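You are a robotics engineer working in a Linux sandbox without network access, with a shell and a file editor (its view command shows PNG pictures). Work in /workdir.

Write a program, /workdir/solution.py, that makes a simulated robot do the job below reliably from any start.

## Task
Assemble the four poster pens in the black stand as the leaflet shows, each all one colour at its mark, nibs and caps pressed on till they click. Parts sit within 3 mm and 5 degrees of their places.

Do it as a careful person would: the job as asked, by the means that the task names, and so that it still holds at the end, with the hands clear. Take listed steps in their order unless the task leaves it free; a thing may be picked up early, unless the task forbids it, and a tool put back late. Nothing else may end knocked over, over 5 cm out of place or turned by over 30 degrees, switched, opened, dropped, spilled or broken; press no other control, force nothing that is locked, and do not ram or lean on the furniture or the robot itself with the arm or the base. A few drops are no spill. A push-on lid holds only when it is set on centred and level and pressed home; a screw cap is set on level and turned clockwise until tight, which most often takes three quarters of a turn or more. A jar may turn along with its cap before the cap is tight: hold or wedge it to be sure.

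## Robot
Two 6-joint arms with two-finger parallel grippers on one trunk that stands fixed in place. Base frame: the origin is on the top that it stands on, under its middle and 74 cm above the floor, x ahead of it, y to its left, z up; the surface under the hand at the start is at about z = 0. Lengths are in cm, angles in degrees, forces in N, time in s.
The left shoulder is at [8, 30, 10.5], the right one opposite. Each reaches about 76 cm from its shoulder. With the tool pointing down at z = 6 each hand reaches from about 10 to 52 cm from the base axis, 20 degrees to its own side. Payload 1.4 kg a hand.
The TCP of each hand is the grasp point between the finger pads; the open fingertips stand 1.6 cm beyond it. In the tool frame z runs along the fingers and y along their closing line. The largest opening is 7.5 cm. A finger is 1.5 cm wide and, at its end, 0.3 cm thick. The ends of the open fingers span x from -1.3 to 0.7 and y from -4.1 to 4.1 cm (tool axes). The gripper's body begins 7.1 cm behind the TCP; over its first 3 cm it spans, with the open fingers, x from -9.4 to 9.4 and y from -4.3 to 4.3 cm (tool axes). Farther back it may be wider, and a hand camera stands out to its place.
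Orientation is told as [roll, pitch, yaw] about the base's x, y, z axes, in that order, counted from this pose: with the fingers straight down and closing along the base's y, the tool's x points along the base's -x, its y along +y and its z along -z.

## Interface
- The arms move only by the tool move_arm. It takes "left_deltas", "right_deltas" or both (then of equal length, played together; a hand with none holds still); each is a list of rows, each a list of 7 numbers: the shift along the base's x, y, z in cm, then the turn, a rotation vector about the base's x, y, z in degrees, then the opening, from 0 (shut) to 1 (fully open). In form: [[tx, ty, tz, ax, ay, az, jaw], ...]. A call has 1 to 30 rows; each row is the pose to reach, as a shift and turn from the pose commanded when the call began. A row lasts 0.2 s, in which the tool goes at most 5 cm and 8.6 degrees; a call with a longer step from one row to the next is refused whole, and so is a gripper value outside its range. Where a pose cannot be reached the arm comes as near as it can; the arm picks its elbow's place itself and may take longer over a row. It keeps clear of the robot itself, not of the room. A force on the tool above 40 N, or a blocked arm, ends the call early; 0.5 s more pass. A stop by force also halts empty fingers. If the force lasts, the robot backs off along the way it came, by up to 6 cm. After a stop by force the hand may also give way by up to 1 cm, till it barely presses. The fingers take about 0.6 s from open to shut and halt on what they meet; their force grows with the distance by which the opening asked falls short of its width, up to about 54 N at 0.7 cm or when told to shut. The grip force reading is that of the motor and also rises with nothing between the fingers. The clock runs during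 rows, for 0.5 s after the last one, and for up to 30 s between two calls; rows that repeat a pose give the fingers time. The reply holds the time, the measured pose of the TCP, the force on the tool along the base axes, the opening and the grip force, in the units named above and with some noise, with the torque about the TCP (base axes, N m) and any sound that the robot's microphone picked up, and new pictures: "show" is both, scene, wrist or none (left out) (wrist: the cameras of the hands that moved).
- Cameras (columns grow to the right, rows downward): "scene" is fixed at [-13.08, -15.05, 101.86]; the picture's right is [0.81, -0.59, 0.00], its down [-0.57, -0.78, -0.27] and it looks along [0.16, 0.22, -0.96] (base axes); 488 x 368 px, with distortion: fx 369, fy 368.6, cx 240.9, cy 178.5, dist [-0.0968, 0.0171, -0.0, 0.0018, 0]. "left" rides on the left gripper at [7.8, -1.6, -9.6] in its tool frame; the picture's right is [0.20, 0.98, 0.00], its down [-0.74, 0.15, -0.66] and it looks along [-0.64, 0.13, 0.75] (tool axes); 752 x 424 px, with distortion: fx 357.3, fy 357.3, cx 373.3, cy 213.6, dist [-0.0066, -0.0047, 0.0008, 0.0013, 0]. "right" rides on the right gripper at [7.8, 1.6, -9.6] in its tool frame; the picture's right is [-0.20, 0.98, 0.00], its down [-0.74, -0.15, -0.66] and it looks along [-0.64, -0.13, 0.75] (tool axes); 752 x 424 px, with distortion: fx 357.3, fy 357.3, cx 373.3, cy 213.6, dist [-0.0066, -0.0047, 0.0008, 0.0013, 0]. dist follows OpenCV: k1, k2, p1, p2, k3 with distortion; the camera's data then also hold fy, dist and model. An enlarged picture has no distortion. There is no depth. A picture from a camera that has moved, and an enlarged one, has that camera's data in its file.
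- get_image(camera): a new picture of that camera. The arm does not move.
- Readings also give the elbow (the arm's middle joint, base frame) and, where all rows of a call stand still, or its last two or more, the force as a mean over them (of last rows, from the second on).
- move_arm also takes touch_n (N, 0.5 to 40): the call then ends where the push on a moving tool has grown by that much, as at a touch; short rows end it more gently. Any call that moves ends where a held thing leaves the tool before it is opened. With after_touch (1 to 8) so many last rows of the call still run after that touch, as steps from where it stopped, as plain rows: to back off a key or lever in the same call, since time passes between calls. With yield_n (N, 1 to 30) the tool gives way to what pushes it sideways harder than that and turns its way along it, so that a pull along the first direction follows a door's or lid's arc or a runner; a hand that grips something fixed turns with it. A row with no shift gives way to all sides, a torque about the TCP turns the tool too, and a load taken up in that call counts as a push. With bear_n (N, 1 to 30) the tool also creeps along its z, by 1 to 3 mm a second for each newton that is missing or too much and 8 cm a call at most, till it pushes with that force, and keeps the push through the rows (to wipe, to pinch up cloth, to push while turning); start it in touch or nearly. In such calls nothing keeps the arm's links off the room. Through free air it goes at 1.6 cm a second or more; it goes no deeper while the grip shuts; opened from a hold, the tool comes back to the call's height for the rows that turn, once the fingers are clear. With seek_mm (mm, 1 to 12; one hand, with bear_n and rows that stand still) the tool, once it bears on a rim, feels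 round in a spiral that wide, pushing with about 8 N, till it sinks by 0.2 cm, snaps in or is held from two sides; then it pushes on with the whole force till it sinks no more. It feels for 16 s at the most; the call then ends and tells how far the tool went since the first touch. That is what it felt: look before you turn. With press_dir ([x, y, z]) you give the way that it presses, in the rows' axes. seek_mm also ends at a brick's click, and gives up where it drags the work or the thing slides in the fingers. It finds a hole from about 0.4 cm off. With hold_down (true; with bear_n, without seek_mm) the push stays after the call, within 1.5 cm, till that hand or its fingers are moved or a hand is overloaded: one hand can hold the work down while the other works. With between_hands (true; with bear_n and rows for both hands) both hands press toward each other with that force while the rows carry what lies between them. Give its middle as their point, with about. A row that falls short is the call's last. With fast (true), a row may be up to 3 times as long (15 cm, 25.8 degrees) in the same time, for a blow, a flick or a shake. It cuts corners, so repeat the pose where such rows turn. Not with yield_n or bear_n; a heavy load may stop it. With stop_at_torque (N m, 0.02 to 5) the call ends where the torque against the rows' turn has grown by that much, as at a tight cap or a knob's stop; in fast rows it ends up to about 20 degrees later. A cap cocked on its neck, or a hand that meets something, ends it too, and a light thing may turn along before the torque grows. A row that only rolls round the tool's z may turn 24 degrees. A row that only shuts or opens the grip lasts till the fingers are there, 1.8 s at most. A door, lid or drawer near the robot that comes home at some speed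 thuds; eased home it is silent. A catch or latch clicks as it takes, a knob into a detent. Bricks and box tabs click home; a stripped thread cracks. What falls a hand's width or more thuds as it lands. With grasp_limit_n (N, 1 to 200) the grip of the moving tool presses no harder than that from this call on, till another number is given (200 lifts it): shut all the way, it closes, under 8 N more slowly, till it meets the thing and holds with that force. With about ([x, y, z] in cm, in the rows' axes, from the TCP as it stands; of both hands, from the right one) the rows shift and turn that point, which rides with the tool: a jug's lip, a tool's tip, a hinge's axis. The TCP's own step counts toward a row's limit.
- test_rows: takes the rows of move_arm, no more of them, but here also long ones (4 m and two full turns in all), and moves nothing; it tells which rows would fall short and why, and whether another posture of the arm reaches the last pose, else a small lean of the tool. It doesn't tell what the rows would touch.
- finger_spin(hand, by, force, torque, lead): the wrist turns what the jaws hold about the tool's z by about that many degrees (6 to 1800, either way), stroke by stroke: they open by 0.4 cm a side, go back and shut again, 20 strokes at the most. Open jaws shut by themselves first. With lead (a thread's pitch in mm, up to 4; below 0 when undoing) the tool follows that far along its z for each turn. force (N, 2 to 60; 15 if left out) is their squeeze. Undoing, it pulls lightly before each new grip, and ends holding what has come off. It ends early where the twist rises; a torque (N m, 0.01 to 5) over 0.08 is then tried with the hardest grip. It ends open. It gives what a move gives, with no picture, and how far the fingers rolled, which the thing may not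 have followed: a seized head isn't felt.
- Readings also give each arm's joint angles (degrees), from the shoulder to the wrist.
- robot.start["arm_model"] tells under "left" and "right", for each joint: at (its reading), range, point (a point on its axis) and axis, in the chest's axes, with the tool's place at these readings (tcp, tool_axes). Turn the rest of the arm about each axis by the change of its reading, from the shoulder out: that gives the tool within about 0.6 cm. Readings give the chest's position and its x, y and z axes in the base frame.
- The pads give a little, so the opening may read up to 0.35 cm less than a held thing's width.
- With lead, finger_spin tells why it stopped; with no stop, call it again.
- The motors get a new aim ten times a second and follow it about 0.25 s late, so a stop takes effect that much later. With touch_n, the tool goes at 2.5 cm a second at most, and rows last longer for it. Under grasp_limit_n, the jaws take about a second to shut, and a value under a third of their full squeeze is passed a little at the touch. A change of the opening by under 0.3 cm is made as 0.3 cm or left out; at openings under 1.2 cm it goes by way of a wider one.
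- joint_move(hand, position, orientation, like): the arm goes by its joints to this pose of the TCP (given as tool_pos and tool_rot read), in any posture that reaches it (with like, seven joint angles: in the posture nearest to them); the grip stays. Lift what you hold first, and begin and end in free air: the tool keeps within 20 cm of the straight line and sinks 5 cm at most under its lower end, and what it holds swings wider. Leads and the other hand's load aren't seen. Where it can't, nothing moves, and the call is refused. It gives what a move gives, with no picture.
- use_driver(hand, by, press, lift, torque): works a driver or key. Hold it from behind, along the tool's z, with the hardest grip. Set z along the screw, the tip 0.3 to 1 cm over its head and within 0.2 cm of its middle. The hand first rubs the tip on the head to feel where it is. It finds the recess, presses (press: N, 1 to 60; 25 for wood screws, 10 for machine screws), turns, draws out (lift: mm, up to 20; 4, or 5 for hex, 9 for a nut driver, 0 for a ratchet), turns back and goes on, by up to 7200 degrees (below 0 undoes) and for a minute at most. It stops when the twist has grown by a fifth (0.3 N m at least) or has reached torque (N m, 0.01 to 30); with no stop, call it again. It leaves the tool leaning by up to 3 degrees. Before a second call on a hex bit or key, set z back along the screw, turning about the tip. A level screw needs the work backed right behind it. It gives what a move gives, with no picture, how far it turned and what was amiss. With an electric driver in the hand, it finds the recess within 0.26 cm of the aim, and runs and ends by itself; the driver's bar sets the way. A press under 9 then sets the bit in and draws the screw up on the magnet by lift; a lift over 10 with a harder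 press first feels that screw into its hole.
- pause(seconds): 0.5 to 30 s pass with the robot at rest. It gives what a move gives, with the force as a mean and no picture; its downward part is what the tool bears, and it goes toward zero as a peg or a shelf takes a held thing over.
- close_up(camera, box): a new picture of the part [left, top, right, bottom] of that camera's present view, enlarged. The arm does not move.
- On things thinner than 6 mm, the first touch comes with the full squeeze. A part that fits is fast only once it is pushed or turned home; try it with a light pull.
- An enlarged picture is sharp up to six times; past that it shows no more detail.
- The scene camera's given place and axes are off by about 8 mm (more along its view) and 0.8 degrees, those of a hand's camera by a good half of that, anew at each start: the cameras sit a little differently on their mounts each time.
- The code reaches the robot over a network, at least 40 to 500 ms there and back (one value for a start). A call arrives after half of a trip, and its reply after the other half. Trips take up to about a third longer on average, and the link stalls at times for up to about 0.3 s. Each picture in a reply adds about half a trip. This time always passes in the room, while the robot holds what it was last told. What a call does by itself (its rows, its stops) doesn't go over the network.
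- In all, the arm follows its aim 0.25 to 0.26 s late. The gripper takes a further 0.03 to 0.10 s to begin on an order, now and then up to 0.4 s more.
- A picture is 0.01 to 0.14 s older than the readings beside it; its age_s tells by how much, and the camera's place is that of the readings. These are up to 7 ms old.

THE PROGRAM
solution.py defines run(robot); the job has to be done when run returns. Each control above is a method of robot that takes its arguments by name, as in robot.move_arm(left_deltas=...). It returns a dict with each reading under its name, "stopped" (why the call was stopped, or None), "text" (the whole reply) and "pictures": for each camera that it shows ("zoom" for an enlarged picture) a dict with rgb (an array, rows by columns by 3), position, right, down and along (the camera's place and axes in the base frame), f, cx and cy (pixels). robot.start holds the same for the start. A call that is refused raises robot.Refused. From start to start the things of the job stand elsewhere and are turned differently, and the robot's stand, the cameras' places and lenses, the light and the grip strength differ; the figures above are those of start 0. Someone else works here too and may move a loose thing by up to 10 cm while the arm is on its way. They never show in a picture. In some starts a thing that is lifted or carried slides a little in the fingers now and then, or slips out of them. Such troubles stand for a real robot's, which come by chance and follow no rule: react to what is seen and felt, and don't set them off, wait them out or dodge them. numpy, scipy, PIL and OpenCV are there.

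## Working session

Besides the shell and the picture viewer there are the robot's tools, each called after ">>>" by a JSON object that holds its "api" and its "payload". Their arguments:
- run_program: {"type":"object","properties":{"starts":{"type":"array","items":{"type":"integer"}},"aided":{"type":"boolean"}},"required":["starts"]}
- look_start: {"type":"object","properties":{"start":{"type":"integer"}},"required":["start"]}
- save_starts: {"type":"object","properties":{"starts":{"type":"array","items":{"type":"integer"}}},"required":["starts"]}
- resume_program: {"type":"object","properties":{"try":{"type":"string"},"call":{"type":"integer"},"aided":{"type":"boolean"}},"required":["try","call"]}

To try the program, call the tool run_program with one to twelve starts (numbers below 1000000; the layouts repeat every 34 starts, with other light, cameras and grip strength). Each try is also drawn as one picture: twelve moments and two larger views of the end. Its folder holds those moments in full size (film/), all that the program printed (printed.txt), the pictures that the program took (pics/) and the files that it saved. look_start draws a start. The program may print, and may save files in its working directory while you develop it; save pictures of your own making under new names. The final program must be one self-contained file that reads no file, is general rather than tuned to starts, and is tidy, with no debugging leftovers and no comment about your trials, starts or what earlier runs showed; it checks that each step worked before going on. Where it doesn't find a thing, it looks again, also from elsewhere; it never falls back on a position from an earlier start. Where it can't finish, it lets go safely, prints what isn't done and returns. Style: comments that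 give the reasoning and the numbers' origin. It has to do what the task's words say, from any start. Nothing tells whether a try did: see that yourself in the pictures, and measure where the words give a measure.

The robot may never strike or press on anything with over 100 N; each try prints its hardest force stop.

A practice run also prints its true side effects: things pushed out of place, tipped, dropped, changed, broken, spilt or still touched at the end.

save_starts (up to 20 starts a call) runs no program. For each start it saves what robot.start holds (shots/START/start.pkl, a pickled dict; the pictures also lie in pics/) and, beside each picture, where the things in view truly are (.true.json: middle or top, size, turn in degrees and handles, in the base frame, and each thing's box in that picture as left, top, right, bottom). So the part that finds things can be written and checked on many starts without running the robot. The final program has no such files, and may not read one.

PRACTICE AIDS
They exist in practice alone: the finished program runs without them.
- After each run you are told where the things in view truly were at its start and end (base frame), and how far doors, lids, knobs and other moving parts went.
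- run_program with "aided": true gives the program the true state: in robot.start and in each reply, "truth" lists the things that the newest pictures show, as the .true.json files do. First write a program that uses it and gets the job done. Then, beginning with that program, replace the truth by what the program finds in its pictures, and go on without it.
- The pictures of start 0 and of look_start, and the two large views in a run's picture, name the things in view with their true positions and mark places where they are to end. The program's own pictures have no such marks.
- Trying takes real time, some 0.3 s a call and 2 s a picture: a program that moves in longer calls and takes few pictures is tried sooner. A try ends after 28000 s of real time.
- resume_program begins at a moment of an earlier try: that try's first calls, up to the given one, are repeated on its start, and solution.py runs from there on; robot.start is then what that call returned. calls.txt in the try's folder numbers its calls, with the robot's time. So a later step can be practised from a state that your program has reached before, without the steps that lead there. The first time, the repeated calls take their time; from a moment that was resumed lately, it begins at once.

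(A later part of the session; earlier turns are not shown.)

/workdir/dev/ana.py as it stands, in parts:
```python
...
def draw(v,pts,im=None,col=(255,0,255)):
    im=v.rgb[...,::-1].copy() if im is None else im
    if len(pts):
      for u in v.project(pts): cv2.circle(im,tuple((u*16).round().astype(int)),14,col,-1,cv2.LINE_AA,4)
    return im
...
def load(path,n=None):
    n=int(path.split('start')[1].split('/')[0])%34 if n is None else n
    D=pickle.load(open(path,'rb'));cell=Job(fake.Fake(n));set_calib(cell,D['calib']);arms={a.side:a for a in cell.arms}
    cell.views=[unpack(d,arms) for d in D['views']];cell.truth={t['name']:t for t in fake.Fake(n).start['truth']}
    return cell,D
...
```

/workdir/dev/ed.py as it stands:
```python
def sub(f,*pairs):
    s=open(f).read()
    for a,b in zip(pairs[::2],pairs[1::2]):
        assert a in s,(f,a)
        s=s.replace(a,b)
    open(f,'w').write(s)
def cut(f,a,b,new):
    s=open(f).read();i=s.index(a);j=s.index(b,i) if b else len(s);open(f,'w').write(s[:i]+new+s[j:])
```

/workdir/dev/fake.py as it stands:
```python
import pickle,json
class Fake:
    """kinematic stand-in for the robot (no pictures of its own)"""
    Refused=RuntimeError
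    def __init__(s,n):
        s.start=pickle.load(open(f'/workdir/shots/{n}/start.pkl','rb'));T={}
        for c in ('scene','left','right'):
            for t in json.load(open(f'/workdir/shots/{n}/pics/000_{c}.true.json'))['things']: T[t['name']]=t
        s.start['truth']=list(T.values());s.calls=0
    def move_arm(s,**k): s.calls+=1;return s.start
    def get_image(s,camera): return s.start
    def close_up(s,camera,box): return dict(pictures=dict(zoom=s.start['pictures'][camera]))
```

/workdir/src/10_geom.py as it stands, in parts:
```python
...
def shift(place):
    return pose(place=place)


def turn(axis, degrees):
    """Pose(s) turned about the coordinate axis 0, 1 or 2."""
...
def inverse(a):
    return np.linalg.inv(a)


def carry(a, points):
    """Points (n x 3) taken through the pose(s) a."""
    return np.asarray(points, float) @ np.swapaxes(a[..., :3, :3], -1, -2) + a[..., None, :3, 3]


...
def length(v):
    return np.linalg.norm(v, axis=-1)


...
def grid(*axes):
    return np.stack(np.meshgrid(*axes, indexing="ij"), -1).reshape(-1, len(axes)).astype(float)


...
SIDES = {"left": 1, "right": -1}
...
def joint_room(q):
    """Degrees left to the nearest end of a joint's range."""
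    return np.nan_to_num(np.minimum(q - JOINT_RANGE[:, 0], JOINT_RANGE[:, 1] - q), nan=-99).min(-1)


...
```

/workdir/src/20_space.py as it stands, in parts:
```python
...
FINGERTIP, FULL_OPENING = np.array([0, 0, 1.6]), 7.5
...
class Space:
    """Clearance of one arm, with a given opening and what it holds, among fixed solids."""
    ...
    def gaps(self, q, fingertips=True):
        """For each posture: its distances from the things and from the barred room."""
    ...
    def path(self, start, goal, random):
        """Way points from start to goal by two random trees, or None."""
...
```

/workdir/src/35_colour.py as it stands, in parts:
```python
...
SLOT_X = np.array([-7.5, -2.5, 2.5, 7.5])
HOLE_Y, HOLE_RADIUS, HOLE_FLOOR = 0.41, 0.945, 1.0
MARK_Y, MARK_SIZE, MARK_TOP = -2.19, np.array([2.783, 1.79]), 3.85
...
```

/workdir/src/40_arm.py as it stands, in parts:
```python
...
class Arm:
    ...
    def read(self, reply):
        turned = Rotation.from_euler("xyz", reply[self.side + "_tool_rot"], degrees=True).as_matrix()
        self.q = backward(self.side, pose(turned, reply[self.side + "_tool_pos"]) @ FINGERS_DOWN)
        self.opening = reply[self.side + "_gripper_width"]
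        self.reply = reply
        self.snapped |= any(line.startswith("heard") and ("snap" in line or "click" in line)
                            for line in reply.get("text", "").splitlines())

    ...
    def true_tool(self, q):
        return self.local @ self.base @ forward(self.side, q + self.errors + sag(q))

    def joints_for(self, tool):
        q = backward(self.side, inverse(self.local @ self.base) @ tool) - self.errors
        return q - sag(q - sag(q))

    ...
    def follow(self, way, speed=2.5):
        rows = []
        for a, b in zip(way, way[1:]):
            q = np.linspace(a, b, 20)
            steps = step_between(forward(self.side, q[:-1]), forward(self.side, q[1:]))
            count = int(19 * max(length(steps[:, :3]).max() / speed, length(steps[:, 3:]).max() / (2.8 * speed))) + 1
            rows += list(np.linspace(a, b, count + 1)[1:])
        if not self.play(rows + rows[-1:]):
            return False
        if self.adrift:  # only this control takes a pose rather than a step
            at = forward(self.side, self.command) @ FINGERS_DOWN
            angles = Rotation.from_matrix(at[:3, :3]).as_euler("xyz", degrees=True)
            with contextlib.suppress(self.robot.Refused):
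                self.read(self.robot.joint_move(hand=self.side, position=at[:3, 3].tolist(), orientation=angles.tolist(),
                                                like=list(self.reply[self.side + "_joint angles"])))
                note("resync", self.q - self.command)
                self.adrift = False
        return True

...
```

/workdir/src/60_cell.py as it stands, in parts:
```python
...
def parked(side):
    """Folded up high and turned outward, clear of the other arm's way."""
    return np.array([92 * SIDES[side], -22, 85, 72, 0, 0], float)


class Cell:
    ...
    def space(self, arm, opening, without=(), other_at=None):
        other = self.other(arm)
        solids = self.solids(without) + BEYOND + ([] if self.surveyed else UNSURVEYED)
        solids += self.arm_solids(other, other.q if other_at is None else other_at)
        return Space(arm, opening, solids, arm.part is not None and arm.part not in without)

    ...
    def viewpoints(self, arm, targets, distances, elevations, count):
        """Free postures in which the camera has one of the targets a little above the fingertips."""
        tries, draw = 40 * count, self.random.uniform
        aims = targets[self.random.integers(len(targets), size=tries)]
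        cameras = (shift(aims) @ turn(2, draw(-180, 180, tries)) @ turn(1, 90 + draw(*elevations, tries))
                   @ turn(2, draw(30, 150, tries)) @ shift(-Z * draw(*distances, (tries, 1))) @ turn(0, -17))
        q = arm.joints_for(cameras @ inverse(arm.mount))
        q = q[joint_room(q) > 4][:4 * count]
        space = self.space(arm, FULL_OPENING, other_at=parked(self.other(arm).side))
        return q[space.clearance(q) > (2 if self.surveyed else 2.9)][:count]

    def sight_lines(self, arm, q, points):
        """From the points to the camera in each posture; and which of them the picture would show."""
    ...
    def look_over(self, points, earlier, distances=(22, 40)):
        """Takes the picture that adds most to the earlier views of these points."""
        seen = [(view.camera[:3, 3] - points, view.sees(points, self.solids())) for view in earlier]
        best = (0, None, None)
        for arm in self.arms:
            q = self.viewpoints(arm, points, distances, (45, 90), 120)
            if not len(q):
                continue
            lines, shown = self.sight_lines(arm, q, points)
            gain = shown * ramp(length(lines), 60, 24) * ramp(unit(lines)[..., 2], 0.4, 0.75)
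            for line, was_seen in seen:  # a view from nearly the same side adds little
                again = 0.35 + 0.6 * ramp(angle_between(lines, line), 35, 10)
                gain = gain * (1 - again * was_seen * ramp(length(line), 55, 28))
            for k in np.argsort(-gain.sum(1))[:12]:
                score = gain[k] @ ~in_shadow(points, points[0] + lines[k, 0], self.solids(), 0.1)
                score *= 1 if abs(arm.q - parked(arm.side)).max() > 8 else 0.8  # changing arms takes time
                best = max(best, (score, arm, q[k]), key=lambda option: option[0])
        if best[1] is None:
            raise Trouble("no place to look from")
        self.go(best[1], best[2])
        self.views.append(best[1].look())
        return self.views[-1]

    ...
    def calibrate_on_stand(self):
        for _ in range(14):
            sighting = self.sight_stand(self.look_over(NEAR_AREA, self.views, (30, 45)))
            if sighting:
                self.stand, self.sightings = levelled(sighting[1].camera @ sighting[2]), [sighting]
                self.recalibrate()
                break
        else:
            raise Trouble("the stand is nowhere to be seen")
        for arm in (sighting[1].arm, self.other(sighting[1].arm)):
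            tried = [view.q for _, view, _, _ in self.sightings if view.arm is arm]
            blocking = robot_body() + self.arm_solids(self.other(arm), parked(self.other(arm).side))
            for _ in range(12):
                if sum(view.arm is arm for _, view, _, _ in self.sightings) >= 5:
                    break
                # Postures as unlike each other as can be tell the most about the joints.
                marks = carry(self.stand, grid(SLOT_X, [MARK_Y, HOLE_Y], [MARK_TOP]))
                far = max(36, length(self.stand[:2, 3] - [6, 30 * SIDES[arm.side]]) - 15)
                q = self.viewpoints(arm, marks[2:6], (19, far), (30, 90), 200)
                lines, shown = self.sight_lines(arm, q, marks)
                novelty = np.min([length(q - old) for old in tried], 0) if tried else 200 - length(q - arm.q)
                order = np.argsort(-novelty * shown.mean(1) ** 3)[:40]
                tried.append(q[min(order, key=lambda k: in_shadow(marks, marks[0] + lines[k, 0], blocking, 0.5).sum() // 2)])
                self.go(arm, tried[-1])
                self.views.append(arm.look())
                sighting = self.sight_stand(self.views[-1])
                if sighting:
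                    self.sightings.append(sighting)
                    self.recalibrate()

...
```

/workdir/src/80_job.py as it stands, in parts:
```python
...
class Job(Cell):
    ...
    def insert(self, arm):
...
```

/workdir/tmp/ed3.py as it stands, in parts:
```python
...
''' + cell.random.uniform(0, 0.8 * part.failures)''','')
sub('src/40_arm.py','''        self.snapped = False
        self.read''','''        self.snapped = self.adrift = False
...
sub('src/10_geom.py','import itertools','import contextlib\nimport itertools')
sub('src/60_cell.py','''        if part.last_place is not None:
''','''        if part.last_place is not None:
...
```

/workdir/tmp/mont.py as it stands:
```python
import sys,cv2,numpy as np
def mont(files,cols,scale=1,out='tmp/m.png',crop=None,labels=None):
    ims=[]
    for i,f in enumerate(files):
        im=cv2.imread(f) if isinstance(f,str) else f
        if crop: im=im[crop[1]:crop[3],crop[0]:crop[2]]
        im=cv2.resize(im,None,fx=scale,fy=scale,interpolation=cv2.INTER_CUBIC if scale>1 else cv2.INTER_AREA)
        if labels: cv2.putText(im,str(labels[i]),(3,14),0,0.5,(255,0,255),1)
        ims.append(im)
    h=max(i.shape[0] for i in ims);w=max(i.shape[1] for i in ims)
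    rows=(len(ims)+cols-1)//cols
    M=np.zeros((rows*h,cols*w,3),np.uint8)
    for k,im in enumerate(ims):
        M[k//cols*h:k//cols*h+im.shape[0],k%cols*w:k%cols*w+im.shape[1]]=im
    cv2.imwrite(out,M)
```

>>> {"api": "run_program", "payload": {"starts": [5,6,8,9,10,11,12,13,14,15]}}

```text
start 5: the program ran to its end; ended at 30 s after 17 calls; force stops 0; side effects: none; picture: runs/026_start5/film.png
truly, at the start (base frame, cm): iron pen stand middle [17.9, 23.0, 1.9], turned -105.0 degrees; red pen barrel middle [21.6, 43.0, 5.2], turned -90.0 degrees; red ink core middle [16.4, 48.0, 4.6], turned -90.0 degrees; yellow pen barrel middle [21.6, 53.0, 5.2], turned -90.0 degrees; yellow ink core middle [16.4, 38.0, 4.6], turned -90.0 degrees; green pen barrel middle [21.6, 38.0, 5.2], turned -90.0 degrees; green ink core middle [16.4, 53.0, 4.6], turned -90.0 degrees; blue pen barrel middle [21.6, 48.0, 5.2], turned -90.0 degrees; blue ink core middle [16.4, 43.0, 4.6], turned -90.0 degrees; red pen cap middle [21.6, 6.0, 3.4], turned -90.0 degrees; yellow pen nib middle [16.4, 1.0, 2.7], turned -90.0 degrees; yellow pen cap middle [29.4, -6.4, 1.0], turned 166.0 degrees; green pen nib middle [16.4, 6.0, 2.7], turned -90.0 degrees; green pen cap middle [18.9, -13.7, 1.0], turned -96.0 degrees; blue pen nib middle [12.9, -3.8, 0.7], turned 135.0 degrees; blue pen cap middle [21.6, 1.0, 3.4], turned -90.0 degrees
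truly, at the end (base frame, cm): iron pen stand middle [17.9, 23.0, 1.9], turned -105.0 degrees; red pen barrel middle [21.6, 43.0, 5.2], turned -90.0 degrees; red ink core middle [16.4, 48.0, 4.6], turned -90.0 degrees; yellow pen barrel middle [21.6, 53.0, 5.2], turned -90.0 degrees; yellow ink core middle [16.4, 38.0, 4.6], turned -90.0 degrees; green pen barrel middle [21.6, 38.0, 5.2], turned -90.0 degrees; green ink core middle [16.4, 53.0, 4.6], turned -90.0 degrees; blue pen barrel middle [21.6, 48.0, 5.2], turned -90.0 degrees; blue ink core middle [16.4, 43.0, 4.6], turned -90.0 degrees; red pen cap middle [21.6, 6.0, 3.4], turned -90.0 degrees; yellow pen nib middle [16.4, 1.0, 2.7], turned -90.0 degrees; yellow pen cap middle [29.4, -6.4, 1.0], turned 166.0 degrees; green pen nib middle [16.4, 6.0, 2.7], turned -90.0 degrees; green pen cap middle [18.9, -13.7, 1.0], turned -96.0 degrees; blue pen nib middle [12.9, -3.8, 0.7], turned 135.0 degrees; blue pen cap middle [21.6, 1.0, 3.4], turned -90.0 degrees
 1538, in calibrate_on_stand
    tried.append(q[min(order, key=lambda k: in_shadow(marks, marks[0] + lines[k, 0], blocking, 0.5).sum() // 2)])
                   ~~~^^^^^^^^^^^^^^^^^^^^^^^^^^^^^^^^^^^^^^^^^^^^^^^^^^^^^^^^^^^^^^^^^^^^^^^^^^^^^^^^^^^^^^^^^
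ValueError: min() iterable argument is empty

 lines[k, 0], blocking, 0.5).sum() // 2)])
                   ~~~^^^^^^^^^^^^^^^^^^^^^^^^^^^^^^^^^^^^^^^^^^^^^^^^^^^^^^^^^^^^^^^^^^^^^^^^^^^^^^^^^^^^^^^^^
ValueError: min() iterable argument is empty
 1 views; racks 0 leaflet False cpu 5

start 6: the program ran to its end; ended at 220 s after 83 calls; force stops 0; side effects: none; picture: runs/026_start6/film.png
truly, at the start (base frame, cm): iron pen stand middle [21.2, 10.5, 1.9], turned -51.0 degrees; red pen barrel middle [22.4, 33.4, 5.2], turned -86.0 degrees; red ink core middle [16.9, 38.0, 4.6], turned -86.0 degrees; yellow pen barrel middle [21.7, 43.3, 5.2], turned -86.0 degrees; yellow ink core middle [17.6, 28.0, 4.6], turned -86.0 degrees; green pen barrel middle [22.8, 28.4, 5.2], turned -86.0 degrees; green ink core middle [16.6, 43.0, 4.6], turned -86.0 degrees; blue pen barrel middle [22.1, 38.4, 5.2], turned -86.0 degrees; blue ink core middle [17.3, 33.0, 4.6], turned -86.0 degrees; red pen nib middle [16.4, -19.0, 2.7], turned -90.0 degrees; red pen cap middle [32.5, -4.1, 1.0], turned -178.0 degrees; yellow pen nib middle [16.4, -9.0, 2.7], turned -90.0 degrees; yellow pen cap middle [23.4, -14.7, 2.4], turned 102.0 degrees; green pen nib middle [12.8, -1.4, 0.7], turned 132.0 degrees; green pen cap middle [25.8, -22.7, 1.0], turned -86.0 degrees; blue pen nib middle [16.4, -14.0, 2.7], turned -90.0 degrees
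truly, at the end (base frame, cm): iron pen stand middle [21.2, 10.5, 1.9], turned -51.0 degrees; red pen barrel middle [22.4, 33.4, 5.2], turned -86.0 degrees; red ink core middle [16.9, 38.0, 4.6], turned -86.0 degrees; yellow pen barrel middle [21.7, 43.3, 5.2], turned -86.0 degrees; yellow ink core middle [17.6, 28.0, 4.6], turned -86.0 degrees; green pen barrel middle [22.8, 28.4, 5.2], turned -86.0 degrees; green ink core middle [16.6, 43.0, 4.6], turned -86.0 degrees; blue pen barrel middle [22.1, 38.4, 5.2], turned -86.0 degrees; blue ink core middle [17.3, 33.0, 4.6], turned -86.0 degrees; red pen nib middle [16.4, -19.0, 2.7], turned -90.0 degrees; red pen cap middle [32.5, -4.1, 1.0], turned -178.0 degrees; yellow pen nib middle [16.4, -9.0, 2.7], turned -90.0 degrees; yellow pen cap middle [23.4, -14.7, 2.4], turned 102.0 degrees; green pen nib middle [12.8, -1.4, 0.7], turned 132.0 degrees; blue pen nib middle [16.4, -14.0, 2.7], turned -90.0 degrees; blue pen cap middle [21.6, -9.0, 3.4], turned -90.0 degrees
m(**{self.side + "_deltas": deltas}, **options)
    return self._answer()
           ~~~~~~~~~~~~^^
Refused: row 1 steps farther than a row can; nothing moved

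    return self._answer()
           ~~~~~~~~~~~~^^
Refused: row 1 steps farther than a row can; nothing moved
 18 views; racks 2 leaflet True cpu 75

start 8: the program ran to its end; ended at 228 s after 83 calls; force stops 0; side effects: none; picture: runs/026_start8/film.png
truly, at the start (base frame, cm): iron pen stand middle [21.4, 13.2, 1.9], turned -43.0 degrees; red pen barrel middle [22.1, 33.4, 5.2], turned -87.0 degrees; red ink core middle [16.6, 38.1, 4.6], turned -87.0 degrees; yellow pen barrel middle [21.5, 43.4, 5.2], turned -87.0 degrees; yellow ink core middle [17.2, 28.1, 4.6], turned -87.0 degrees; green pen barrel middle [22.4, 28.4, 5.2], turned -87.0 degrees; blue pen barrel middle [21.8, 38.4, 5.2], turned -87.0 degrees; blue ink core middle [16.9, 33.1, 4.6], turned -87.0 degrees; red pen cap middle [20.3, 3.3, 1.0], turned -64.0 degrees; yellow pen nib middle [13.1, -8.6, 0.7], turned 139.0 degrees; yellow pen cap middle [21.6, -14.0, 3.4], turned -90.0 degrees; green pen nib middle [13.3, -2.5, 0.7], turned -69.0 degrees; green pen cap middle [20.6, -24.6, 1.0], turned -123.0 degrees; blue pen nib middle [16.4, -14.0, 2.7], turned -90.0 degrees; blue pen cap middle [21.6, -9.0, 3.4], turned -90.0 degrees; barrel rack middle [19.4, 35.7, 1.2], turned -87.0 degrees
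truly, at the end (base frame, cm): iron pen stand middle [21.4, 13.2, 1.9], turned -43.0 degrees; red pen barrel middle [22.1, 33.4, 5.2], turned -87.0 degrees; red ink core middle [16.6, 38.1, 4.6], turned -87.0 degrees; yellow pen barrel middle [21.5, 43.4, 5.2], turned -87.0 degrees; yellow ink core middle [17.2, 28.1, 4.6], turned -87.0 degrees; green pen barrel middle [22.4, 28.4, 5.2], turned -87.0 degrees; blue pen barrel middle [21.8, 38.4, 5.2], turned -87.0 degrees; blue ink core middle [16.9, 33.1, 4.6], turned -87.0 degrees; red pen cap middle [20.3, 3.3, 1.0], turned -64.0 degrees; yellow pen nib middle [13.1, -8.6, 0.7], turned 139.0 degrees; green pen nib middle [13.3, -2.5, 0.7], turned -69.0 degrees; green pen cap middle [20.6, -24.6, 1.0], turned -123.0 degrees; barrel rack middle [19.4, 35.7, 1.2], turned -87.0 degrees; pen set leaflet middle [43.3, 9.4, 13.3], turned -90.0 degrees
SURVEYED 35 [] 19 views; racks 2 leaflet True cpu 76

start 9: the program ran to its end; ended at 215 s after 81 calls; force stops 0; side effects: none; picture: runs/026_start9/film.png
truly, at the start (base frame, cm): iron pen stand middle [17.7, 47.2, 1.9], turned 3.0 degrees; red pen barrel middle [21.6, 63.0, 5.2], turned -90.0 degrees; red ink core middle [16.4, 68.0, 4.6], turned -90.0 degrees; yellow pen barrel middle [21.6, 73.0, 5.2], turned -90.0 degrees; yellow ink core middle [16.4, 58.0, 4.6], turned -90.0 degrees; green pen barrel middle [21.6, 58.0, 5.2], turned -90.0 degrees; green ink core middle [16.4, 73.0, 4.6], turned -90.0 degrees; blue pen barrel middle [21.6, 68.0, 5.2], turned -90.0 degrees; blue ink core middle [16.4, 63.0, 4.6], turned -90.0 degrees; red pen nib middle [16.4, 11.0, 2.7], turned -90.0 degrees; red pen cap middle [23.6, 27.7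, 2.4], turned 143.0 degrees; yellow pen nib middle [13.0, 22.3, 1.3], turned 172.0 degrees; yellow pen cap middle [23.5, 16.2, 2.4], turned 137.0 degrees; green pen nib middle [17.5, 29.3, 0.7], turned -4.0 degrees; green pen cap middle [25.7, 5.8, 1.0], turned 88.0 degrees; blue pen cap middle [20.6, 22.8, 2.4], turned -37.0 degrees
truly, at the end (base frame, cm): iron pen stand middle [17.7, 47.2, 1.9], turned 3.0 degrees; red pen barrel middle [21.6, 63.0, 5.2], turned -90.0 degrees; red ink core middle [16.4, 68.0, 4.6], turned -90.0 degrees; yellow pen barrel middle [21.6, 73.0, 5.2], turned -90.0 degrees; yellow ink core middle [16.4, 58.0, 4.6], turned -90.0 degrees; green pen barrel middle [21.6, 58.0, 5.2], turned -90.0 degrees; green ink core middle [16.4, 73.0, 4.6], turned -90.0 degrees; blue pen barrel middle [21.6, 68.0, 5.2], turned -90.0 degrees; blue ink core middle [16.4, 63.0, 4.6], turned -90.0 degrees; red pen nib middle [16.4, 11.0, 2.7], turned -90.0 degrees; red pen cap middle [23.6, 27.7, 2.4], turned 143.0 degrees; yellow pen nib middle [13.0, 22.3, 1.3], turned 172.0 degrees; yellow pen cap middle [23.5, 16.2, 2.4], turned 137.0 degrees; green pen nib middle [17.5, 29.3, 0.7], turned -4.0 degrees; green pen cap middle [25.7, 5.8, 1.0], turned 88.0 degrees; blue pen nib middle [11.9, 19.4, 0.7], turned 165.0 degrees
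SURVEYED 32 [] 20 views; racks 2 leaflet True cpu 74

start 10: the program ran to its end; ended at 244 s after 85 calls; force stops 0; side effects: none; picture: runs/026_start10/film.png
truly, at the start (base frame, cm): iron pen stand middle [20.0, 9.0, 1.9], turned 22.0 degrees; red pen barrel middle [21.6, 33.0, 5.2], turned -90.0 degrees; red ink core middle [16.4, 38.0, 4.6], turned -90.0 degrees; yellow pen barrel middle [21.6, 43.0, 5.2], turned -90.0 degrees; yellow ink core middle [16.4, 28.0, 4.6], turned -90.0 degrees; green pen barrel middle [21.6, 28.0, 5.2], turned -90.0 degrees; green ink core middle [16.4, 43.0, 4.6], turned -90.0 degrees; blue pen barrel middle [21.6, 38.0, 5.2], turned -90.0 degrees; blue ink core middle [16.4, 33.0, 4.6], turned -90.0 degrees; red pen cap middle [20.9, -0.4, 1.0], turned -4.0 degrees; yellow pen cap middle [21.6, -14.0, 3.4], turned -90.0 degrees; green pen cap middle [28.5, -20.2, 1.0], turned 161.0 degrees; blue pen nib middle [12.7, -12.1, 0.7], turned -122.0 degrees; blue pen cap middle [21.6, -9.0, 3.4], turned -90.0 degrees; barrel rack middle [19.0, 35.5, 1.2], turned -90.0 degrees; teal t-shirt middle [43.3, -48.0, 3.0], its own corners (two of the hem, then the upper outer ends) [[35.6, -45.9, 0.2], [42.2, -50.9, 0.5], [42.1, -56.6, 0.1], [37.8, -39.1, 0.1]], the middle of its top edge [53.2, -50.5, 0.9], 18% lying open
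truly, at the end (base frame, cm): iron pen stand middle [20.0, 9.0, 1.9], turned 22.0 degrees; red pen barrel middle [21.6, 33.0, 5.2], turned -90.0 degrees; red ink core middle [16.4, 38.0, 4.6], turned -90.0 degrees; yellow pen barrel middle [21.6, 43.0, 5.2], turned -90.0 degrees; yellow ink core middle [16.4, 28.0, 4.6], turned -90.0 degrees; green pen barrel middle [21.6, 28.0, 5.2], turned -90.0 degrees; green ink core middle [16.4, 43.0, 4.6], turned -90.0 degrees; blue pen barrel middle [21.6, 38.0, 5.2], turned -90.0 degrees; blue ink core middle [16.4, 33.0, 4.6], turned -90.0 degrees; red pen cap middle [20.9, -0.4, 1.0], turned -4.0 degrees; yellow pen cap middle [21.6, -14.0, 3.4], turned -90.0 degrees; green pen cap middle [28.5, -20.2, 1.0], turned 161.0 degrees; blue pen nib middle [12.7, -12.1, 0.7], turned -122.0 degrees; blue pen cap middle [21.6, -9.0, 3.4], turned -90.0 degrees; barrel rack middle [19.0, 35.5, 1.2], turned -90.0 degrees; pen set leaflet middle [42.3, 10.8, 13.3], turned -89.0 degrees
SURVEYED 34 [] 21 views; racks 2 leaflet True cpu 79

start 11: the program ran to its end; ended at 242 s after 84 calls; force stops 0; side effects: none; picture: runs/026_start11/film.png
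truly, at the start (base frame, cm): iron pen stand middle [18.2, 14.4, 1.9], turned 10.0 degrees; red pen barrel middle [21.6, 33.0, 5.2], turned -90.0 degrees; red ink core middle [16.4, 38.0, 4.6], turned -90.0 degrees; yellow pen barrel middle [21.6, 43.0, 5.2], turned -90.0 degrees; yellow ink core middle [16.4, 28.0, 4.6], turned -90.0 degrees; green pen barrel middle [21.6, 28.0, 5.2], turned -90.0 degrees; blue pen barrel middle [21.6, 38.0, 5.2], turned -90.0 degrees; blue ink core middle [16.4, 33.0, 4.6], turned -90.0 degrees; red pen nib middle [16.9, -22.0, 0.7], turned -37.0 degrees; red pen cap middle [21.8, -3.9, 3.4], turned -88.0 degrees; yellow pen nib middle [16.7, -9.1, 2.7], turned -88.0 degrees; yellow pen cap middle [30.1, -11.0, 1.0], turned -168.0 degrees; green pen nib middle [10.9, -4.5, 0.7], turned 166.0 degrees; green pen cap middle [17.7, -27.7, 1.0], turned -137.0 degrees; blue pen nib middle [16.9, -14.1, 2.7], turned -88.0 degrees; blue pen cap middle [21.9, -8.9, 3.4], turned -88.0 degrees
truly, at the end (base frame, cm): iron pen stand middle [18.2, 14.4, 1.9], turned 10.0 degrees; red pen barrel middle [21.6, 33.0, 5.2], turned -90.0 degrees; red ink core middle [16.4, 38.0, 4.6], turned -90.0 degrees; yellow pen barrel middle [21.6, 43.0, 5.2], turned -90.0 degrees; yellow ink core middle [16.4, 28.0, 4.6], turned -90.0 degrees; green pen barrel middle [21.6, 28.0, 5.2], turned -90.0 degrees; green ink core middle [16.4, 43.0, 4.6], turned -90.0 degrees; blue pen barrel middle [21.6, 38.0, 5.2], turned -90.0 degrees; blue ink core middle [16.4, 33.0, 4.6], turned -90.0 degrees; red pen nib middle [16.9, -22.0, 0.7], turned -37.0 degrees; red pen cap middle [21.8, -3.9, 3.4], turned -88.0 degrees; yellow pen nib middle [16.7, -9.1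, 2.7], turned -88.0 degrees; yellow pen cap middle [30.1, -11.0, 1.0], turned -168.0 degrees; green pen nib middle [10.9, -4.5, 0.7], turned 166.0 degrees; blue pen nib middle [16.9, -14.1, 2.7], turned -88.0 degrees; blue pen cap middle [21.9, -8.9, 3.4], turned -88.0 degrees
SURVEYED 34 [] 20 views; racks 2 leaflet True cpu 74

start 12: the program ran to its end; ended at 253 s after 98 calls; force stops 0; side effects: none; picture: runs/026_start12/film.png
truly, at the start (base frame, cm): iron pen stand middle [15.8, 9.7, 1.9], turned 16.0 degrees; red pen barrel middle [21.6, 33.0, 5.2], turned -90.0 degrees; red ink core middle [16.4, 38.0, 4.6], turned -90.0 degrees; yellow pen barrel middle [21.6, 43.0, 5.2], turned -90.0 degrees; green pen barrel middle [21.6, 28.0, 5.2], turned -90.0 degrees; green ink core middle [16.4, 43.0, 4.6], turned -90.0 degrees; blue pen barrel middle [21.6, 38.0, 5.2], turned -90.0 degrees; blue ink core middle [16.4, 33.0, 4.6], turned -90.0 degrees; yellow pen nib middle [10.6, -7.6, 0.7], turned 161.0 degrees; yellow pen cap middle [21.6, -14.0, 3.4], turned -90.0 degrees; green pen nib middle [14.3, 0.3, 0.7], turned 50.0 degrees; green pen cap middle [21.6, -19.0, 3.4], turned -90.0 degrees; blue pen nib middle [12.8, -13.1, 1.2], turned -171.0 degrees; blue pen cap middle [26.2, -10.1, 1.0], turned 15.0 degrees; barrel rack middle [19.0, 35.5, 1.2], turned -90.0 degrees; teal t-shirt middle [43.3, -48.0, 3.0], its own corners (two of the hem, then the upper outer ends) [[35.6, -45.9, 0.2], [42.2, -50.9, 0.5], [42.1, -56.6, 0.1], [37.8, -39.1, 0.1]], the middle of its top edge [53.2, -50.5, 0.9], 18% lying open
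truly, at the end (base frame, cm): iron pen stand middle [15.8, 9.7, 1.9], turned 16.0 degrees; red pen barrel middle [21.6, 33.0, 5.2], turned -90.0 degrees; red ink core middle [16.4, 38.0, 4.6], turned -90.0 degrees; yellow pen barrel middle [21.6, 43.0, 5.2], turned -90.0 degrees; yellow ink core middle [16.4, 28.0, 4.6], turned -90.0 degrees; green pen barrel middle [21.6, 28.0, 5.2], turned -90.0 degrees; green ink core middle [16.4, 43.0, 4.6], turned -90.0 degrees; blue pen barrel middle [21.6, 38.0, 5.2], turned -90.0 degrees; blue ink core middle [16.4, 33.0, 4.6], turned -90.0 degrees; red pen nib middle [12.9, -20.1, 0.7], turned -105.0 degrees; yellow pen nib middle [10.6, -7.6, 0.7], turned 161.0 degrees; yellow pen cap middle [21.6, -14.0, 3.4], turned -90.0 degrees; green pen nib middle [14.3, 0.3, 0.7], turned 50.0 degrees; green pen cap middle [21.6, -19.0, 3.4], turned -90.0 degrees; blue pen nib middle [12.8, -13.1, 1.2], turned -171.0 degrees; blue pen cap middle [26.2, -10.1, 1.0], turned 15.0 degrees
SURVEYED 40 [] 20 views; racks 2 leaflet True cpu 88

start 13: the program ran to its end; ended at 247 s after 91 calls; force stops 0; side effects: none; picture: runs/026_start13/film.png
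truly, at the start (base frame, cm): iron pen stand middle [16.9, 13.1, 1.9], turned 35.0 degrees; red pen barrel middle [21.7, 33.3, 5.2], turned -91.0 degrees; red ink core middle [16.6, 38.4, 4.6], turned -91.0 degrees; yellow pen barrel middle [21.9, 43.3, 5.2], turned -91.0 degrees; yellow ink core middle [16.4, 28.4, 4.6], turned -91.0 degrees; green pen barrel middle [21.6, 28.3, 5.2], turned -91.0 degrees; blue pen barrel middle [21.8, 38.3, 5.2], turned -91.0 degrees; blue ink core middle [16.5, 33.4, 4.6], turned -91.0 degrees; red pen cap middle [25.1, -4.8, 1.0], turned 3.0 degrees; yellow pen nib middle [16.4, -9.0, 2.7], turned -90.0 degrees; yellow pen cap middle [21.6, -14.0, 3.4], turned -90.0 degrees; green pen nib middle [12.4, -4.4, 0.7], turned -154.0 degrees; blue pen nib middle [16.4, -14.0, 2.7], turned -90.0 degrees; blue pen cap middle [21.6, -9.0, 3.4], turned -90.0 degrees; barrel rack middle [19.1, 35.8, 1.2], turned -91.0 degrees; pen set leaflet middle [41.9, 14.2, 13.3], turned -86.0 degrees
truly, at the end (base frame, cm): iron pen stand middle [16.9, 13.1, 1.9], turned 35.0 degrees; red pen barrel middle [21.7, 33.3, 5.2], turned -91.0 degrees; red ink core middle [16.6, 38.4, 4.6], turned -91.0 degrees; yellow pen barrel middle [21.9, 43.3, 5.2], turned -91.0 degrees; yellow ink core middle [16.4, 28.4, 4.6], turned -91.0 degrees; green pen barrel middle [21.6, 28.3, 5.2], turned -91.0 degrees; green ink core middle [16.7, 43.4, 4.6], turned -91.0 degrees; blue pen barrel middle [21.8, 38.3, 5.2], turned -91.0 degrees; blue ink core middle [16.5, 33.4, 4.6], turned -91.0 degrees; red pen nib middle [19.2, -23.6, 0.7], turned -159.0 degrees; red pen cap middle [25.1, -4.8, 1.0], turned 3.0 degrees; yellow pen nib middle [16.4, -9.0,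 2.7], turned -90.0 degrees; yellow pen cap middle [21.6, -14.0, 3.4], turned -90.0 degrees; green pen nib middle [12.4, -4.4, 0.7], turned -154.0 degrees; green pen cap middle [21.6, -19.0, 3.4], turned -90.0 degrees; blue pen nib middle [16.4, -14.0, 2.7], turned -90.0 degrees
SURVEYED 39 [] 22 views; racks 2 leaflet True cpu 73

start 14: the program ran to its end; ended at 241 s after 89 calls; force stops 0; side effects: none; picture: runs/026_start14/film.png
truly, at the start (base frame, cm): iron pen stand middle [18.0, 12.8, 1.9], turned 45.0 degrees; red pen barrel middle [21.7, 33.2, 5.2], turned -89.0 degrees; red ink core middle [16.4, 38.2, 4.6], turned -89.0 degrees; yellow pen barrel middle [21.6, 43.2, 5.2], turned -89.0 degrees; yellow ink core middle [16.5, 28.2, 4.6], turned -89.0 degrees; green pen barrel middle [21.7, 28.2, 5.2], turned -89.0 degrees; green ink core middle [16.4, 43.2, 4.6], turned -89.0 degrees; blue pen barrel middle [21.6, 38.2, 5.2], turned -89.0 degrees; blue ink core middle [16.5, 33.2, 4.6], turned -89.0 degrees; red pen cap middle [24.8, -4.1, 1.9], turned -6.0 degrees; yellow pen nib middle [12.3, -11.2, 0.7], turned 74.0 degrees; yellow pen cap middle [21.6, -14.0, 3.4], turned -90.0 degrees; green pen nib middle [16.4, -4.0, 2.7], turned -90.0 degrees; green pen cap middle [24.8, -18.4, 1.9], turned -36.0 degrees; blue pen nib middle [16.4, -14.0, 2.7], turned -90.0 degrees; blue pen cap middle [21.6, -9.0, 3.4], turned -90.0 degrees
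truly, at the end (base frame, cm): iron pen stand middle [18.0, 12.8, 1.9], turned 45.0 degrees; red pen barrel middle [21.7, 33.2, 5.2], turned -89.0 degrees; red ink core middle [16.4, 38.2, 4.6], turned -89.0 degrees; yellow pen barrel middle [21.6, 43.2, 5.2], turned -89.0 degrees; yellow ink core middle [16.5, 28.2, 4.6], turned -89.0 degrees; green pen barrel middle [21.7, 28.2, 5.2], turned -89.0 degrees; green ink core middle [16.4, 43.2, 4.6], turned -89.0 degrees; blue pen barrel middle [21.6, 38.2, 5.2], turned -89.0 degrees; blue ink core middle [16.5, 33.2, 4.6], turned -89.0 degrees; red pen nib middle [20.2, -21.9, 0.7], turned 7.0 degrees; red pen cap middle [24.8, -4.1, 1.9], turned -6.0 degrees; yellow pen nib middle [12.3, -11.2, 0.7], turned 74.0 degrees; yellow pen cap middle [21.6, -14.0, 3.4], turned -90.0 degrees; green pen nib middle [16.4, -4.0, 2.7], turned -90.0 degrees; green pen cap middle [24.8, -18.4, 1.9], turned -36.0 degrees; blue pen nib middle [16.4, -14.0, 2.7], turned -90.0 degrees
SURVEYED 39 [] 21 views; racks 2 leaflet True cpu 77

start 15: the program ran to its end; ended at 299 s after 107 calls; force stops 0; side effects: none; picture: runs/026_start15/film.png
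truly, at the start (base frame, cm): iron pen stand middle [17.1, 17.4, 1.9], turned -167.0 degrees; red pen barrel middle [21.7, 33.2, 5.2], turned -88.0 degrees; red ink core middle [16.3, 38.0, 4.6], turned -88.0 degrees; yellow pen barrel middle [21.3, 43.2, 5.2], turned -88.0 degrees; green pen barrel middle [21.9, 28.2, 5.2], turned -88.0 degrees; green ink core middle [16.1, 43.0, 4.6], turned -88.0 degrees; blue pen barrel middle [21.5, 38.2, 5.2], turned -88.0 degrees; blue ink core middle [16.5, 33.0, 4.6], turned -88.0 degrees; red pen cap middle [23.0, 1.8, 1.0], turned 52.0 degrees; yellow pen nib middle [11.1, -7.6, 0.7], turned -154.0 degrees; yellow pen cap middle [21.6, -14.0, 3.4], turned -90.0 degrees; green pen nib middle [16.4, -4.0, 2.7], turned -90.0 degrees; green pen cap middle [25.4, -21.4, 1.0], turned -10.0 degrees; blue pen cap middle [27.0, -13.0, 1.0], turned 141.0 degrees; barrel rack middle [19.0, 35.6, 1.2], turned -88.0 degrees; teal t-shirt middle [43.3, -48.0, 3.0], its own corners (two of the hem, then the upper outer ends) [[35.6, -45.9, 0.2], [42.2, -50.9, 0.5], [42.1, -56.6, 0.1], [37.8, -39.1, 0.1]], the middle of its top edge [53.2, -50.5, 0.9], 18% lying open
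truly, at the end (base frame, cm): iron pen stand middle [17.1, 17.4, 1.9], turned -167.0 degrees; red pen barrel middle [21.7, 33.2, 5.2], turned -88.0 degrees; red ink core middle [16.3, 38.0, 4.6], turned -88.0 degrees; yellow pen barrel middle [21.3, 43.2, 5.2], turned -88.0 degrees; yellow ink core middle [16.7, 28.0, 4.6], turned -88.0 degrees; green pen barrel middle [21.9, 28.2, 5.2], turned -88.0 degrees; green ink core middle [16.1, 43.0, 4.6], turned -88.0 degrees; blue pen barrel middle [21.5, 38.2, 5.2], turned -88.0 degrees; blue ink core middle [16.5, 33.0, 4.6], turned -88.0 degrees; red pen cap middle [23.0, 1.8, 1.0], turned 52.0 degrees; yellow pen nib middle [11.1, -7.6, 0.7], turned -154.0 degrees; yellow pen cap middle [21.6, -14.0, 3.4], turned -90.0 degrees; green pen nib middle [16.4, -4.0, 2.7], turned -90.0 degrees; green pen cap middle [25.4, -21.4, 1.0], turned -10.0 degrees; blue pen cap middle [27.0, -13.0, 1.0], turned 141.0 degrees; pen set leaflet middle [42.6, 5.5, 13.3], turned -92.0 degrees
SURVEYED 44 [] 25 views; racks 2 leaflet True cpu 104
```

```bash
cd /workdir; python3 dev/chk.py 26 2>&1 | tail -12; cat runs/026_start5/log.txt | head -20; tail -22 runs/026_start6/log.txt | head -20; tail -2 runs/026_start6/calls.txt | cut -c1-400
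```

```text
numpy/_core/fromnumeric.py:3860: RuntimeWarning: Mean of empty slice.
  return _methods._mean(a, axis=axis, dtype=dtype,
numpy/_core/_methods.py:144: RuntimeWarning: invalid value encountered in scalar divide
  ret = ret.dtype.type(ret / rcount)
5 nan ['MISSING red barrel', 'MISSING yellow barrel', 'MISSING green barrel', 'MISSING blue barrel', 'MISSING red core', 'MISSING yellow core', 'MISSING green core', 'MISSING blue core', 'MISSING red nib', 'MISSING yellow nib', 'MISSING green nib', 'MISSING blue nib', 'MISSING red cap', 'MISSING yellow cap', 'MISSING green cap', 'MISSING blue cap'] []
Traceback (most recent call last):
  File "/workdir/dev/chk.py", line 28, in <module>
    low=min(r.top[1,3] for r in cell.racks);out.append(topmap(cell,low-19,label=n))
ValueError: min() iterable argument is empty
Traceback (most recent call last):
  File "solution.py", line 2199, in run
    job.survey();note('SURVEYED',len(TRACE),[p.name for p in job.parts.values() if p.sought])
    ~~~~~~~~~~^^
  File "solution.py", line 1601, in survey
    self.calibrate_on_stand()
    ~~~~~~~~~~~~~~~~~~~~~~~^^
  File "solution.py", line 1538, in calibrate_on_stand
    tried.append(q[min(order, key=lambda k: in_shadow(marks, marks[0] + lines[k, 0], blocking, 0.5).sum() // 2)])
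                   ~~~^^^^^^^^^^^^^^^^^^^^^^^^^^^^^^^^^^^^^^^^^^^^^^^^^^^^^^^^^^^^^^^^^^^^^^^^^^^^^^^^^^^^^^^^^
ValueError: min() iterable argument is empty

    view = self.look_over(np.vstack([area] + 4 * hints), earlier, (20, 32))
  File "solution.py", line 1478, in look_over
    self.go(best[1], best[2])
    ~~~~~~~^^^^^^^^^^^^^^^^^^
  File "solution.py", line 1431, in go
    self.travel(arm, goal)
    ~~~~~~~~~~~^^^^^^^^^^^
  File "solution.py", line 1436, in travel
    if way is None or not arm.follow(way):
                          ~~~~~~~~~~^^^^^
  File "solution.py", line 794, in follow
    if not self.play(rows + rows[-1:]):
           ~~~~~~~~~^^^^^^^^^^^^^^^^^^
  File "solution.py", line 776, in play
    reply = self.robot.move_arm(**{self.side + "_deltas": deltas}, **options)
    return self._answer()
           ~~~~~~~~~~~~^^
81 216.2 s close_up
82 218.0 s close_up
```

```bash
cd /workdir && cat dev/ana.py | head -70; python3 - <<'E'
exec(open('/workdir/dev/ana.py').read())
cell,D=load('runs/026_start5/state.pkl')
print(cell.stand[:3,3],[(a.errors,a.base[:3,3]) for a in cell.arms],[ (v['side'],v['q']) for v in D['views']])
print(D['trace'][-1])
E
```

```text
import glob,sys,time,json
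exec(''.join(open(f).read() for f in sorted(glob.glob('/workdir/src/*.py')))+open('/workdir/dev/common.py').read())
sys.path[:0]=['/workdir/tmp','/workdir/dev']
from mont import mont
import fake
def unpack(d,arms):
    a=arms[d['side']];a.q=d['q'];a.opening=d['opening'];a.white=d['white']
    return View(dict(rgb=cv2.imdecode(d['rgb'],1),f=d['f'][0],fy=d['f'][1],cx=d['centre'][0],cy=d['centre'][1],dist=d['dist']),a)
def draw(v,pts,im=None,col=(255,0,255)):
    im=v.rgb[...,::-1].copy() if im is None else im
    if len(pts):
      for u in v.project(pts): cv2.circle(im,tuple((u*16).round().astype(int)),14,col,-1,cv2.LINE_AA,4)
    return im
def load9(n):
    D=pickle.load(open(f'/workdir/runs/009_start{n}/cal.pkl','rb'));arms={h:Arm(fake.Fake(n),h) for h in SIDES}
    for F in D['fingers']:
        V=[unpack(d,arms) for d in F];V[0].arm.mount=V[0].arm.finger_mount=find_mount(V)[0]
    sight=[];views=[]
    for P,cmd,dq in D['views']:
        V=[unpack(d,arms) for d in P];views+=V;f=find_stand(V[-1]) or find_stand(V[0])
        if f is None: continue
        f=fit_outline(V,stand_outline(),f.pose,[2]*3+[6]*3,0.15);sight.append((V[0],inverse(V[0].camera)@f.pose,f.covariance))
    return D,arms,views,sight
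def load(path,n=None):
    n=int(path.split('start')[1].split('/')[0])%34 if n is None else n
    D=pickle.load(open(path,'rb'));cell=Job(fake.Fake(n));set_calib(cell,D['calib']);arms={a.side:a for a in cell.arms}
    cell.views=[unpack(d,arms) for d in D['views']];cell.truth={t['name']:t for t in fake.Fake(n).start['truth']}
    return cell,D
def bgr(v): return v.rgb[...,::-1].copy()
def fit_params(setg,g,items,its=4,reach=2.5,prior=None,show=True):
    """items: [view, outline factory, pose, prior pose, spread]; per-view poses are free within spread"""
    g=np.array(g,float);n=len(g);g0=g.copy()
    for it in range(its):
        H=np.diag(1/np.array(prior if prior is not None else [1.]*n)**2);b=H@(g0-g);rs=[];fo=[]
        for s in items:
            v,mk,at,pr,sp=s;setg(g);f=fit_outline([v],mk(),at,sp,0.12 if it<2 else .03,pr);at=s[2]=f.pose;fo.append(f.found)
            P,T,O,suits=mk()(v,at)
            if not len(P): continue
            px=v.project(carry(at,P));nn=unit(v.project(carry(at,P+.01*T))-px)[:,::-1]*[1,-1];nn*=np.sign(((v.project(carry(at,P+.01*O))-px)*nn).sum(1))[:,None]
            r=reach*(3 if it<2 else 1);m,w=find_edges(v,px,nn,r,suits);J=[]
            try:
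                for k in range(n):
                    setg(g+1e-6*np.eye(n)[k]);J.append(((v.project(carry(at,mk()(v,at)[0]))-px)*nn).sum(1)/1e-6)
            except ValueError: continue
            for k in range(6): J.append(((v.project(carry(at@twist(1e-4*np.eye(6)[k]),P))-px)*nn).sum(1)/1e-4)
            J=np.array(J).T;w=w/(1+(m/(.3*r))**2)**2/2.25;A=(J.T*w)@J;c=(J.T*w)@m;S=np.diag(1/np.array(sp,float)**2);A[n:,n:]+=S;c[n:]-=S@untwist(inverse(pr)@at)
            K=A[:n,n:]@np.linalg.inv(A[n:,n:]);H=H+A[:n,:n]-K@A[n:,:n];b=b+c[:n]-K@c[n:];rs.append(np.median(abs(m)))
        g=g+np.linalg.solve(H,b)
    setg(g)
    if show: print(len(rs),np.round(g,3).tolist(),'+-',np.round(np.sqrt(np.diag(np.linalg.inv(H))),3).tolist(),'res %.2f found %.2f'%(np.mean(rs),np.mean(fo)))
    return g
def show_fit(v,outline,at,size=320):
    P,T,O,suits=outline(v,at);px=v.project(carry(at,P));nn=unit(v.project(carry(at,P+.01*T))-px)[:,::-1]*[1,-1];nn*=np.sign(((v.project(carry(at,P+.01*O))-px)*nn).sum(1))[:,None]
    m,w=find_edges(v,px,nn,2.0,suits);c=(px.min(0)+px.max(0))/2;r=max(np.ptp(px,axis=0))/2+10;s=size/2/r
    im=cv2.warpAffine(bgr(v),np.c_[s*np.eye(2),size/2-s*c],(size,size),flags=cv2.INTER_CUBIC)
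    for u,mm,ww in zip((px-c)*s+size/2,m,w): cv2.circle(im,tuple((u*16).round().astype(int)),20,(255,255,0) if abs(mm)<1.2 and ww>.15 else (255,0,255) if ww<=.15 else (0,0,0),-1,cv2.LINE_AA,4)
    return im

def shots(path,sel=None,cols=4,scale=.64):
    cell,D=load(path);arms={a.side:a for a in cell.arms};parts={p.name:p for p in cell.parts.values()};out=[]
    for k,(d,local,fits) in enumerate(D['shots']):
        if sel is not None and k not in sel: continue
        arms[d['side']].local=local;v=unpack(d,arms);im=bgr(v)
        for what,name,rel in fits:
            at=v.camera@rel;draw(v,carry(at,parts[name].outline()(v,at)[0]),im,(255,0,255) if what!='target' else (255,255,0))
        cv2.putText(im,'%d %s'%(k,fits[-1][0]),(8,28),0,.9,(0,0,255),2);out.append(cv2.resize(im,(752,424)))
    mont(out,cols,scale,out='/workdir/tmp/a.png')
[17.99 22.4   0.  ] [(array([-0.  , -0.14, -0.16, -0.6 , -1.98,  0.15]), array([0.03, 0.01, 0.03])), (array([-0.,  0., -0.,  0., -0.,  0.]), array([0., 0., 0.]))] [('left', array([ 64.22,  -8.72,  95.74,  81.87, -21.17, 103.3 ]))]
('left', array([ 64.03,  -8.45,  96.12,  82.02, -21.63, 103.58]), array([ 64.22,  -8.72,  95.74,  81.87, -21.17, 103.3 ]), 0, 28.6, [0.8, 0.8, 0.2])
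```

```bash
cd /workdir && python3 - <<'E'
exec(open('/workdir/dev/ana.py').read())
cell,D=load('runs/026_start5/state.pkl')
cell.surveyed=False
marks = carry(cell.stand, grid(SLOT_X, [MARK_Y, HOLE_Y], [MARK_TOP]))
for arm in cell.arms:
  for d in [(19,36),(25,42),(30,48)]:
    print(arm.side,d,[len(cell.viewpoints(arm, marks[2:6], d, (30, 90), 200)) for _ in range(3)])
E
```

```text
left (19, 36) [0, 0, 0]
left (25, 42) [0, 0, 0]
left (30, 48) [0, 0, 0]
right (19, 36) [105, 100, 113]
right (25, 42) [200, 200, 200]
right (30, 48) [200, 200, 200]
```

```bash
cd /workdir && python3 - <<'E'
exec(open('/workdir/dev/ana.py').read())
cell,D=load('runs/026_start5/state.pkl')
cell.surveyed=False
marks = carry(cell.stand, grid(SLOT_X, [MARK_Y, HOLE_Y], [MARK_TOP]))
arm=cell.arms[0];targets=marks[2:6]
tries=80000;draw=cell.random.uniform
aims = targets[cell.random.integers(len(targets), size=tries)]
cameras = (shift(aims) @ turn(2, draw(-180, 180, tries)) @ turn(1, 90 + draw(30,90, tries))
           @ turn(2, draw(30, 150, tries)) @ shift(-Z * draw(19,45, (tries, 1))) @ turn(0, -17))
q = arm.joints_for(cameras @ inverse(arm.mount));q=q[joint_room(q)>4];print(len(q));q=q[:3000]
sp=cell.space(arm,FULL_OPENING,other_at=parked('right'))
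g=sp.gaps(q);print(np.percentile(g,[10,50,90,99,100],axis=0),(g>2.9).mean(0),(g.min(1)>2.9).mean(),(g.min(1)>2).mean())
for s in sp.solids:
    sp2=Space(arm,7.5,[s],False);print(s.middle,(sp2.gaps(q)[:,0]>2.9).mean())
print(q[g.min(1).argsort()[-5:]],g[g.min(1).argsort()[-5:]])
print(sp.gaps(D['views'][0]['q']))
E
```

```text
2307
[[-2.6  -2.5 ]
 [-1.42  3.  ]
 [ 0.14  3.  ]
 [ 1.47  3.  ]
 [ 2.41  3.  ]] [0.   0.52] 0.0 0.0034677069787602947
[0.  0.  4.5] 1.0
[-11.    0.   46.5] 0.9986996098829649
[ 5.6 30.   0.2] 1.0
[ 6. 30.  7.] 0.693541395752059
[  5.6 -30.    0.2] 1.0
[  6. -30.   7.] 1.0
[17.99 22.4   1.85] 0.9921976592977894
[67.  0.  0.] 1.0
[76.  0. 20.] 1.0
[-27.   0.   0.] 0.8279150411790204
[40.  0.  0.] 0.0
[44.11 40.   11.53] 0.9986996098829649
[  6.1  -27.07  22.74] 1.0
[  5.94 -31.72  43.2 ] 1.0
[  5.55 -42.83  49.83] 1.0
[  5.29 -50.4   35.1 ] 1.0
[[-36.49 -35.51 122.35  82.43   0.99  21.37]
 [-30.42 -26.76 118.62  83.83  -3.52   7.42]
 [-38.75 -40.81 123.85  83.21  -1.95 -28.64]
 [-49.28 -44.99 124.86  83.64   8.35  36.22]
 [-30.09 -30.36 119.71  83.97  -2.98  15.99]] [[2.13 3.  ]
 [2.21 3.  ]
 [2.27 3.  ]
 [2.29 3.  ]
 [2.41 3.  ]]
[[3. 3.]]
```

```bash
cd /workdir && python3 - <<'E'
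import sys; sys.path.insert(0,'dev')
from ed import *
sub('src/60_cell.py','''        """Free postures in which the camera has one of the targets a little above the fingertips."""
        tries, draw = 40 * count, self.random.uniform''','''        """Free postures in which the camera has one of the targets above or beside the fingertips."""
        tries, draw = 60 * count, self.random.uniform''',
'''shift(-Z * draw(*distances, (tries, 1))) @ turn(0, -17))''','''shift(-Z * draw(*distances, (tries, 1)))
                   @ turn(1, draw(-30, 30, tries)) @ turn(0, draw(-22, 5, tries)))''',
'''@ turn(2, draw(30, 150, tries)) @''','''@ turn(2, draw(0, 180, tries)) @''',
'''        q = q[joint_room(q) > 4][:4 * count]
''','''        q = q[(joint_room(q) > 4) & (self.surveyed | (arm.true_tool(q)[:, 2, 3] > 15))][:4 * count]
''',
'''                lines, shown = self.sight_lines(arm, q, marks)
                novelty''','''                if not len(q):
                    continue
                lines, shown = self.sight_lines(arm, q, marks)
                novelty''')
sub('src/40_arm.py','''        rows = []
        for a, b in zip(way, way[1:]):''','''        rows = []
        for a, b in zip([self.command, *way[1:]], way[1:]):''')
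E
python3 - <<'E'
exec(open('/workdir/dev/ana.py').read())
for f in ['runs/026_start5/state.pkl','runs/026_start9/state.pkl','runs/026_start15/state.pkl']:
 cell,D=load(f)
 cell.surveyed=False
 marks = carry(cell.stand, grid(SLOT_X, [MARK_Y, HOLE_Y], [MARK_TOP]))
 for arm in cell.arms:
  far = max(36, length(cell.stand[:2, 3] - [6, 30 * SIDES[arm.side]]) - 15)
  for d in [(19,far)]:
    t=time.time();q=cell.viewpoints(arm, marks[2:6], d, (30, 90), 200);arm.opening=1.5
    print(arm.side,d,len(q),(cell.sight_lines(arm,q,marks)[1].mean(1)>.9).sum(),time.time()-t,q.std(0))
E
```

```text
left (19, 36) 120 53 0.17825841903686523 [35.16 10.28  8.13  4.97 24.26 82.23]
right (19, np.float64(38.74976861976706)) 160 102 0.27294063568115234 [10.66 15.01 23.15 24.03 25.04 66.23]
left (19, 36) 200 76 0.26271677017211914 [30.14 11.68 11.1   7.65 25.55 78.81]
right (19, np.float64(63.11224718174374)) 11 9 0.07568860054016113 [12.74 15.95 18.1  19.26 28.   68.11]
left (19, 36) 194 90 0.1914529800415039 [32.78 10.86  9.07  5.12 24.63 79.03]
right (19, 36) 200 93 0.2742452621459961 [10.49 15.73 22.76 21.03 22.72 70.55]
```

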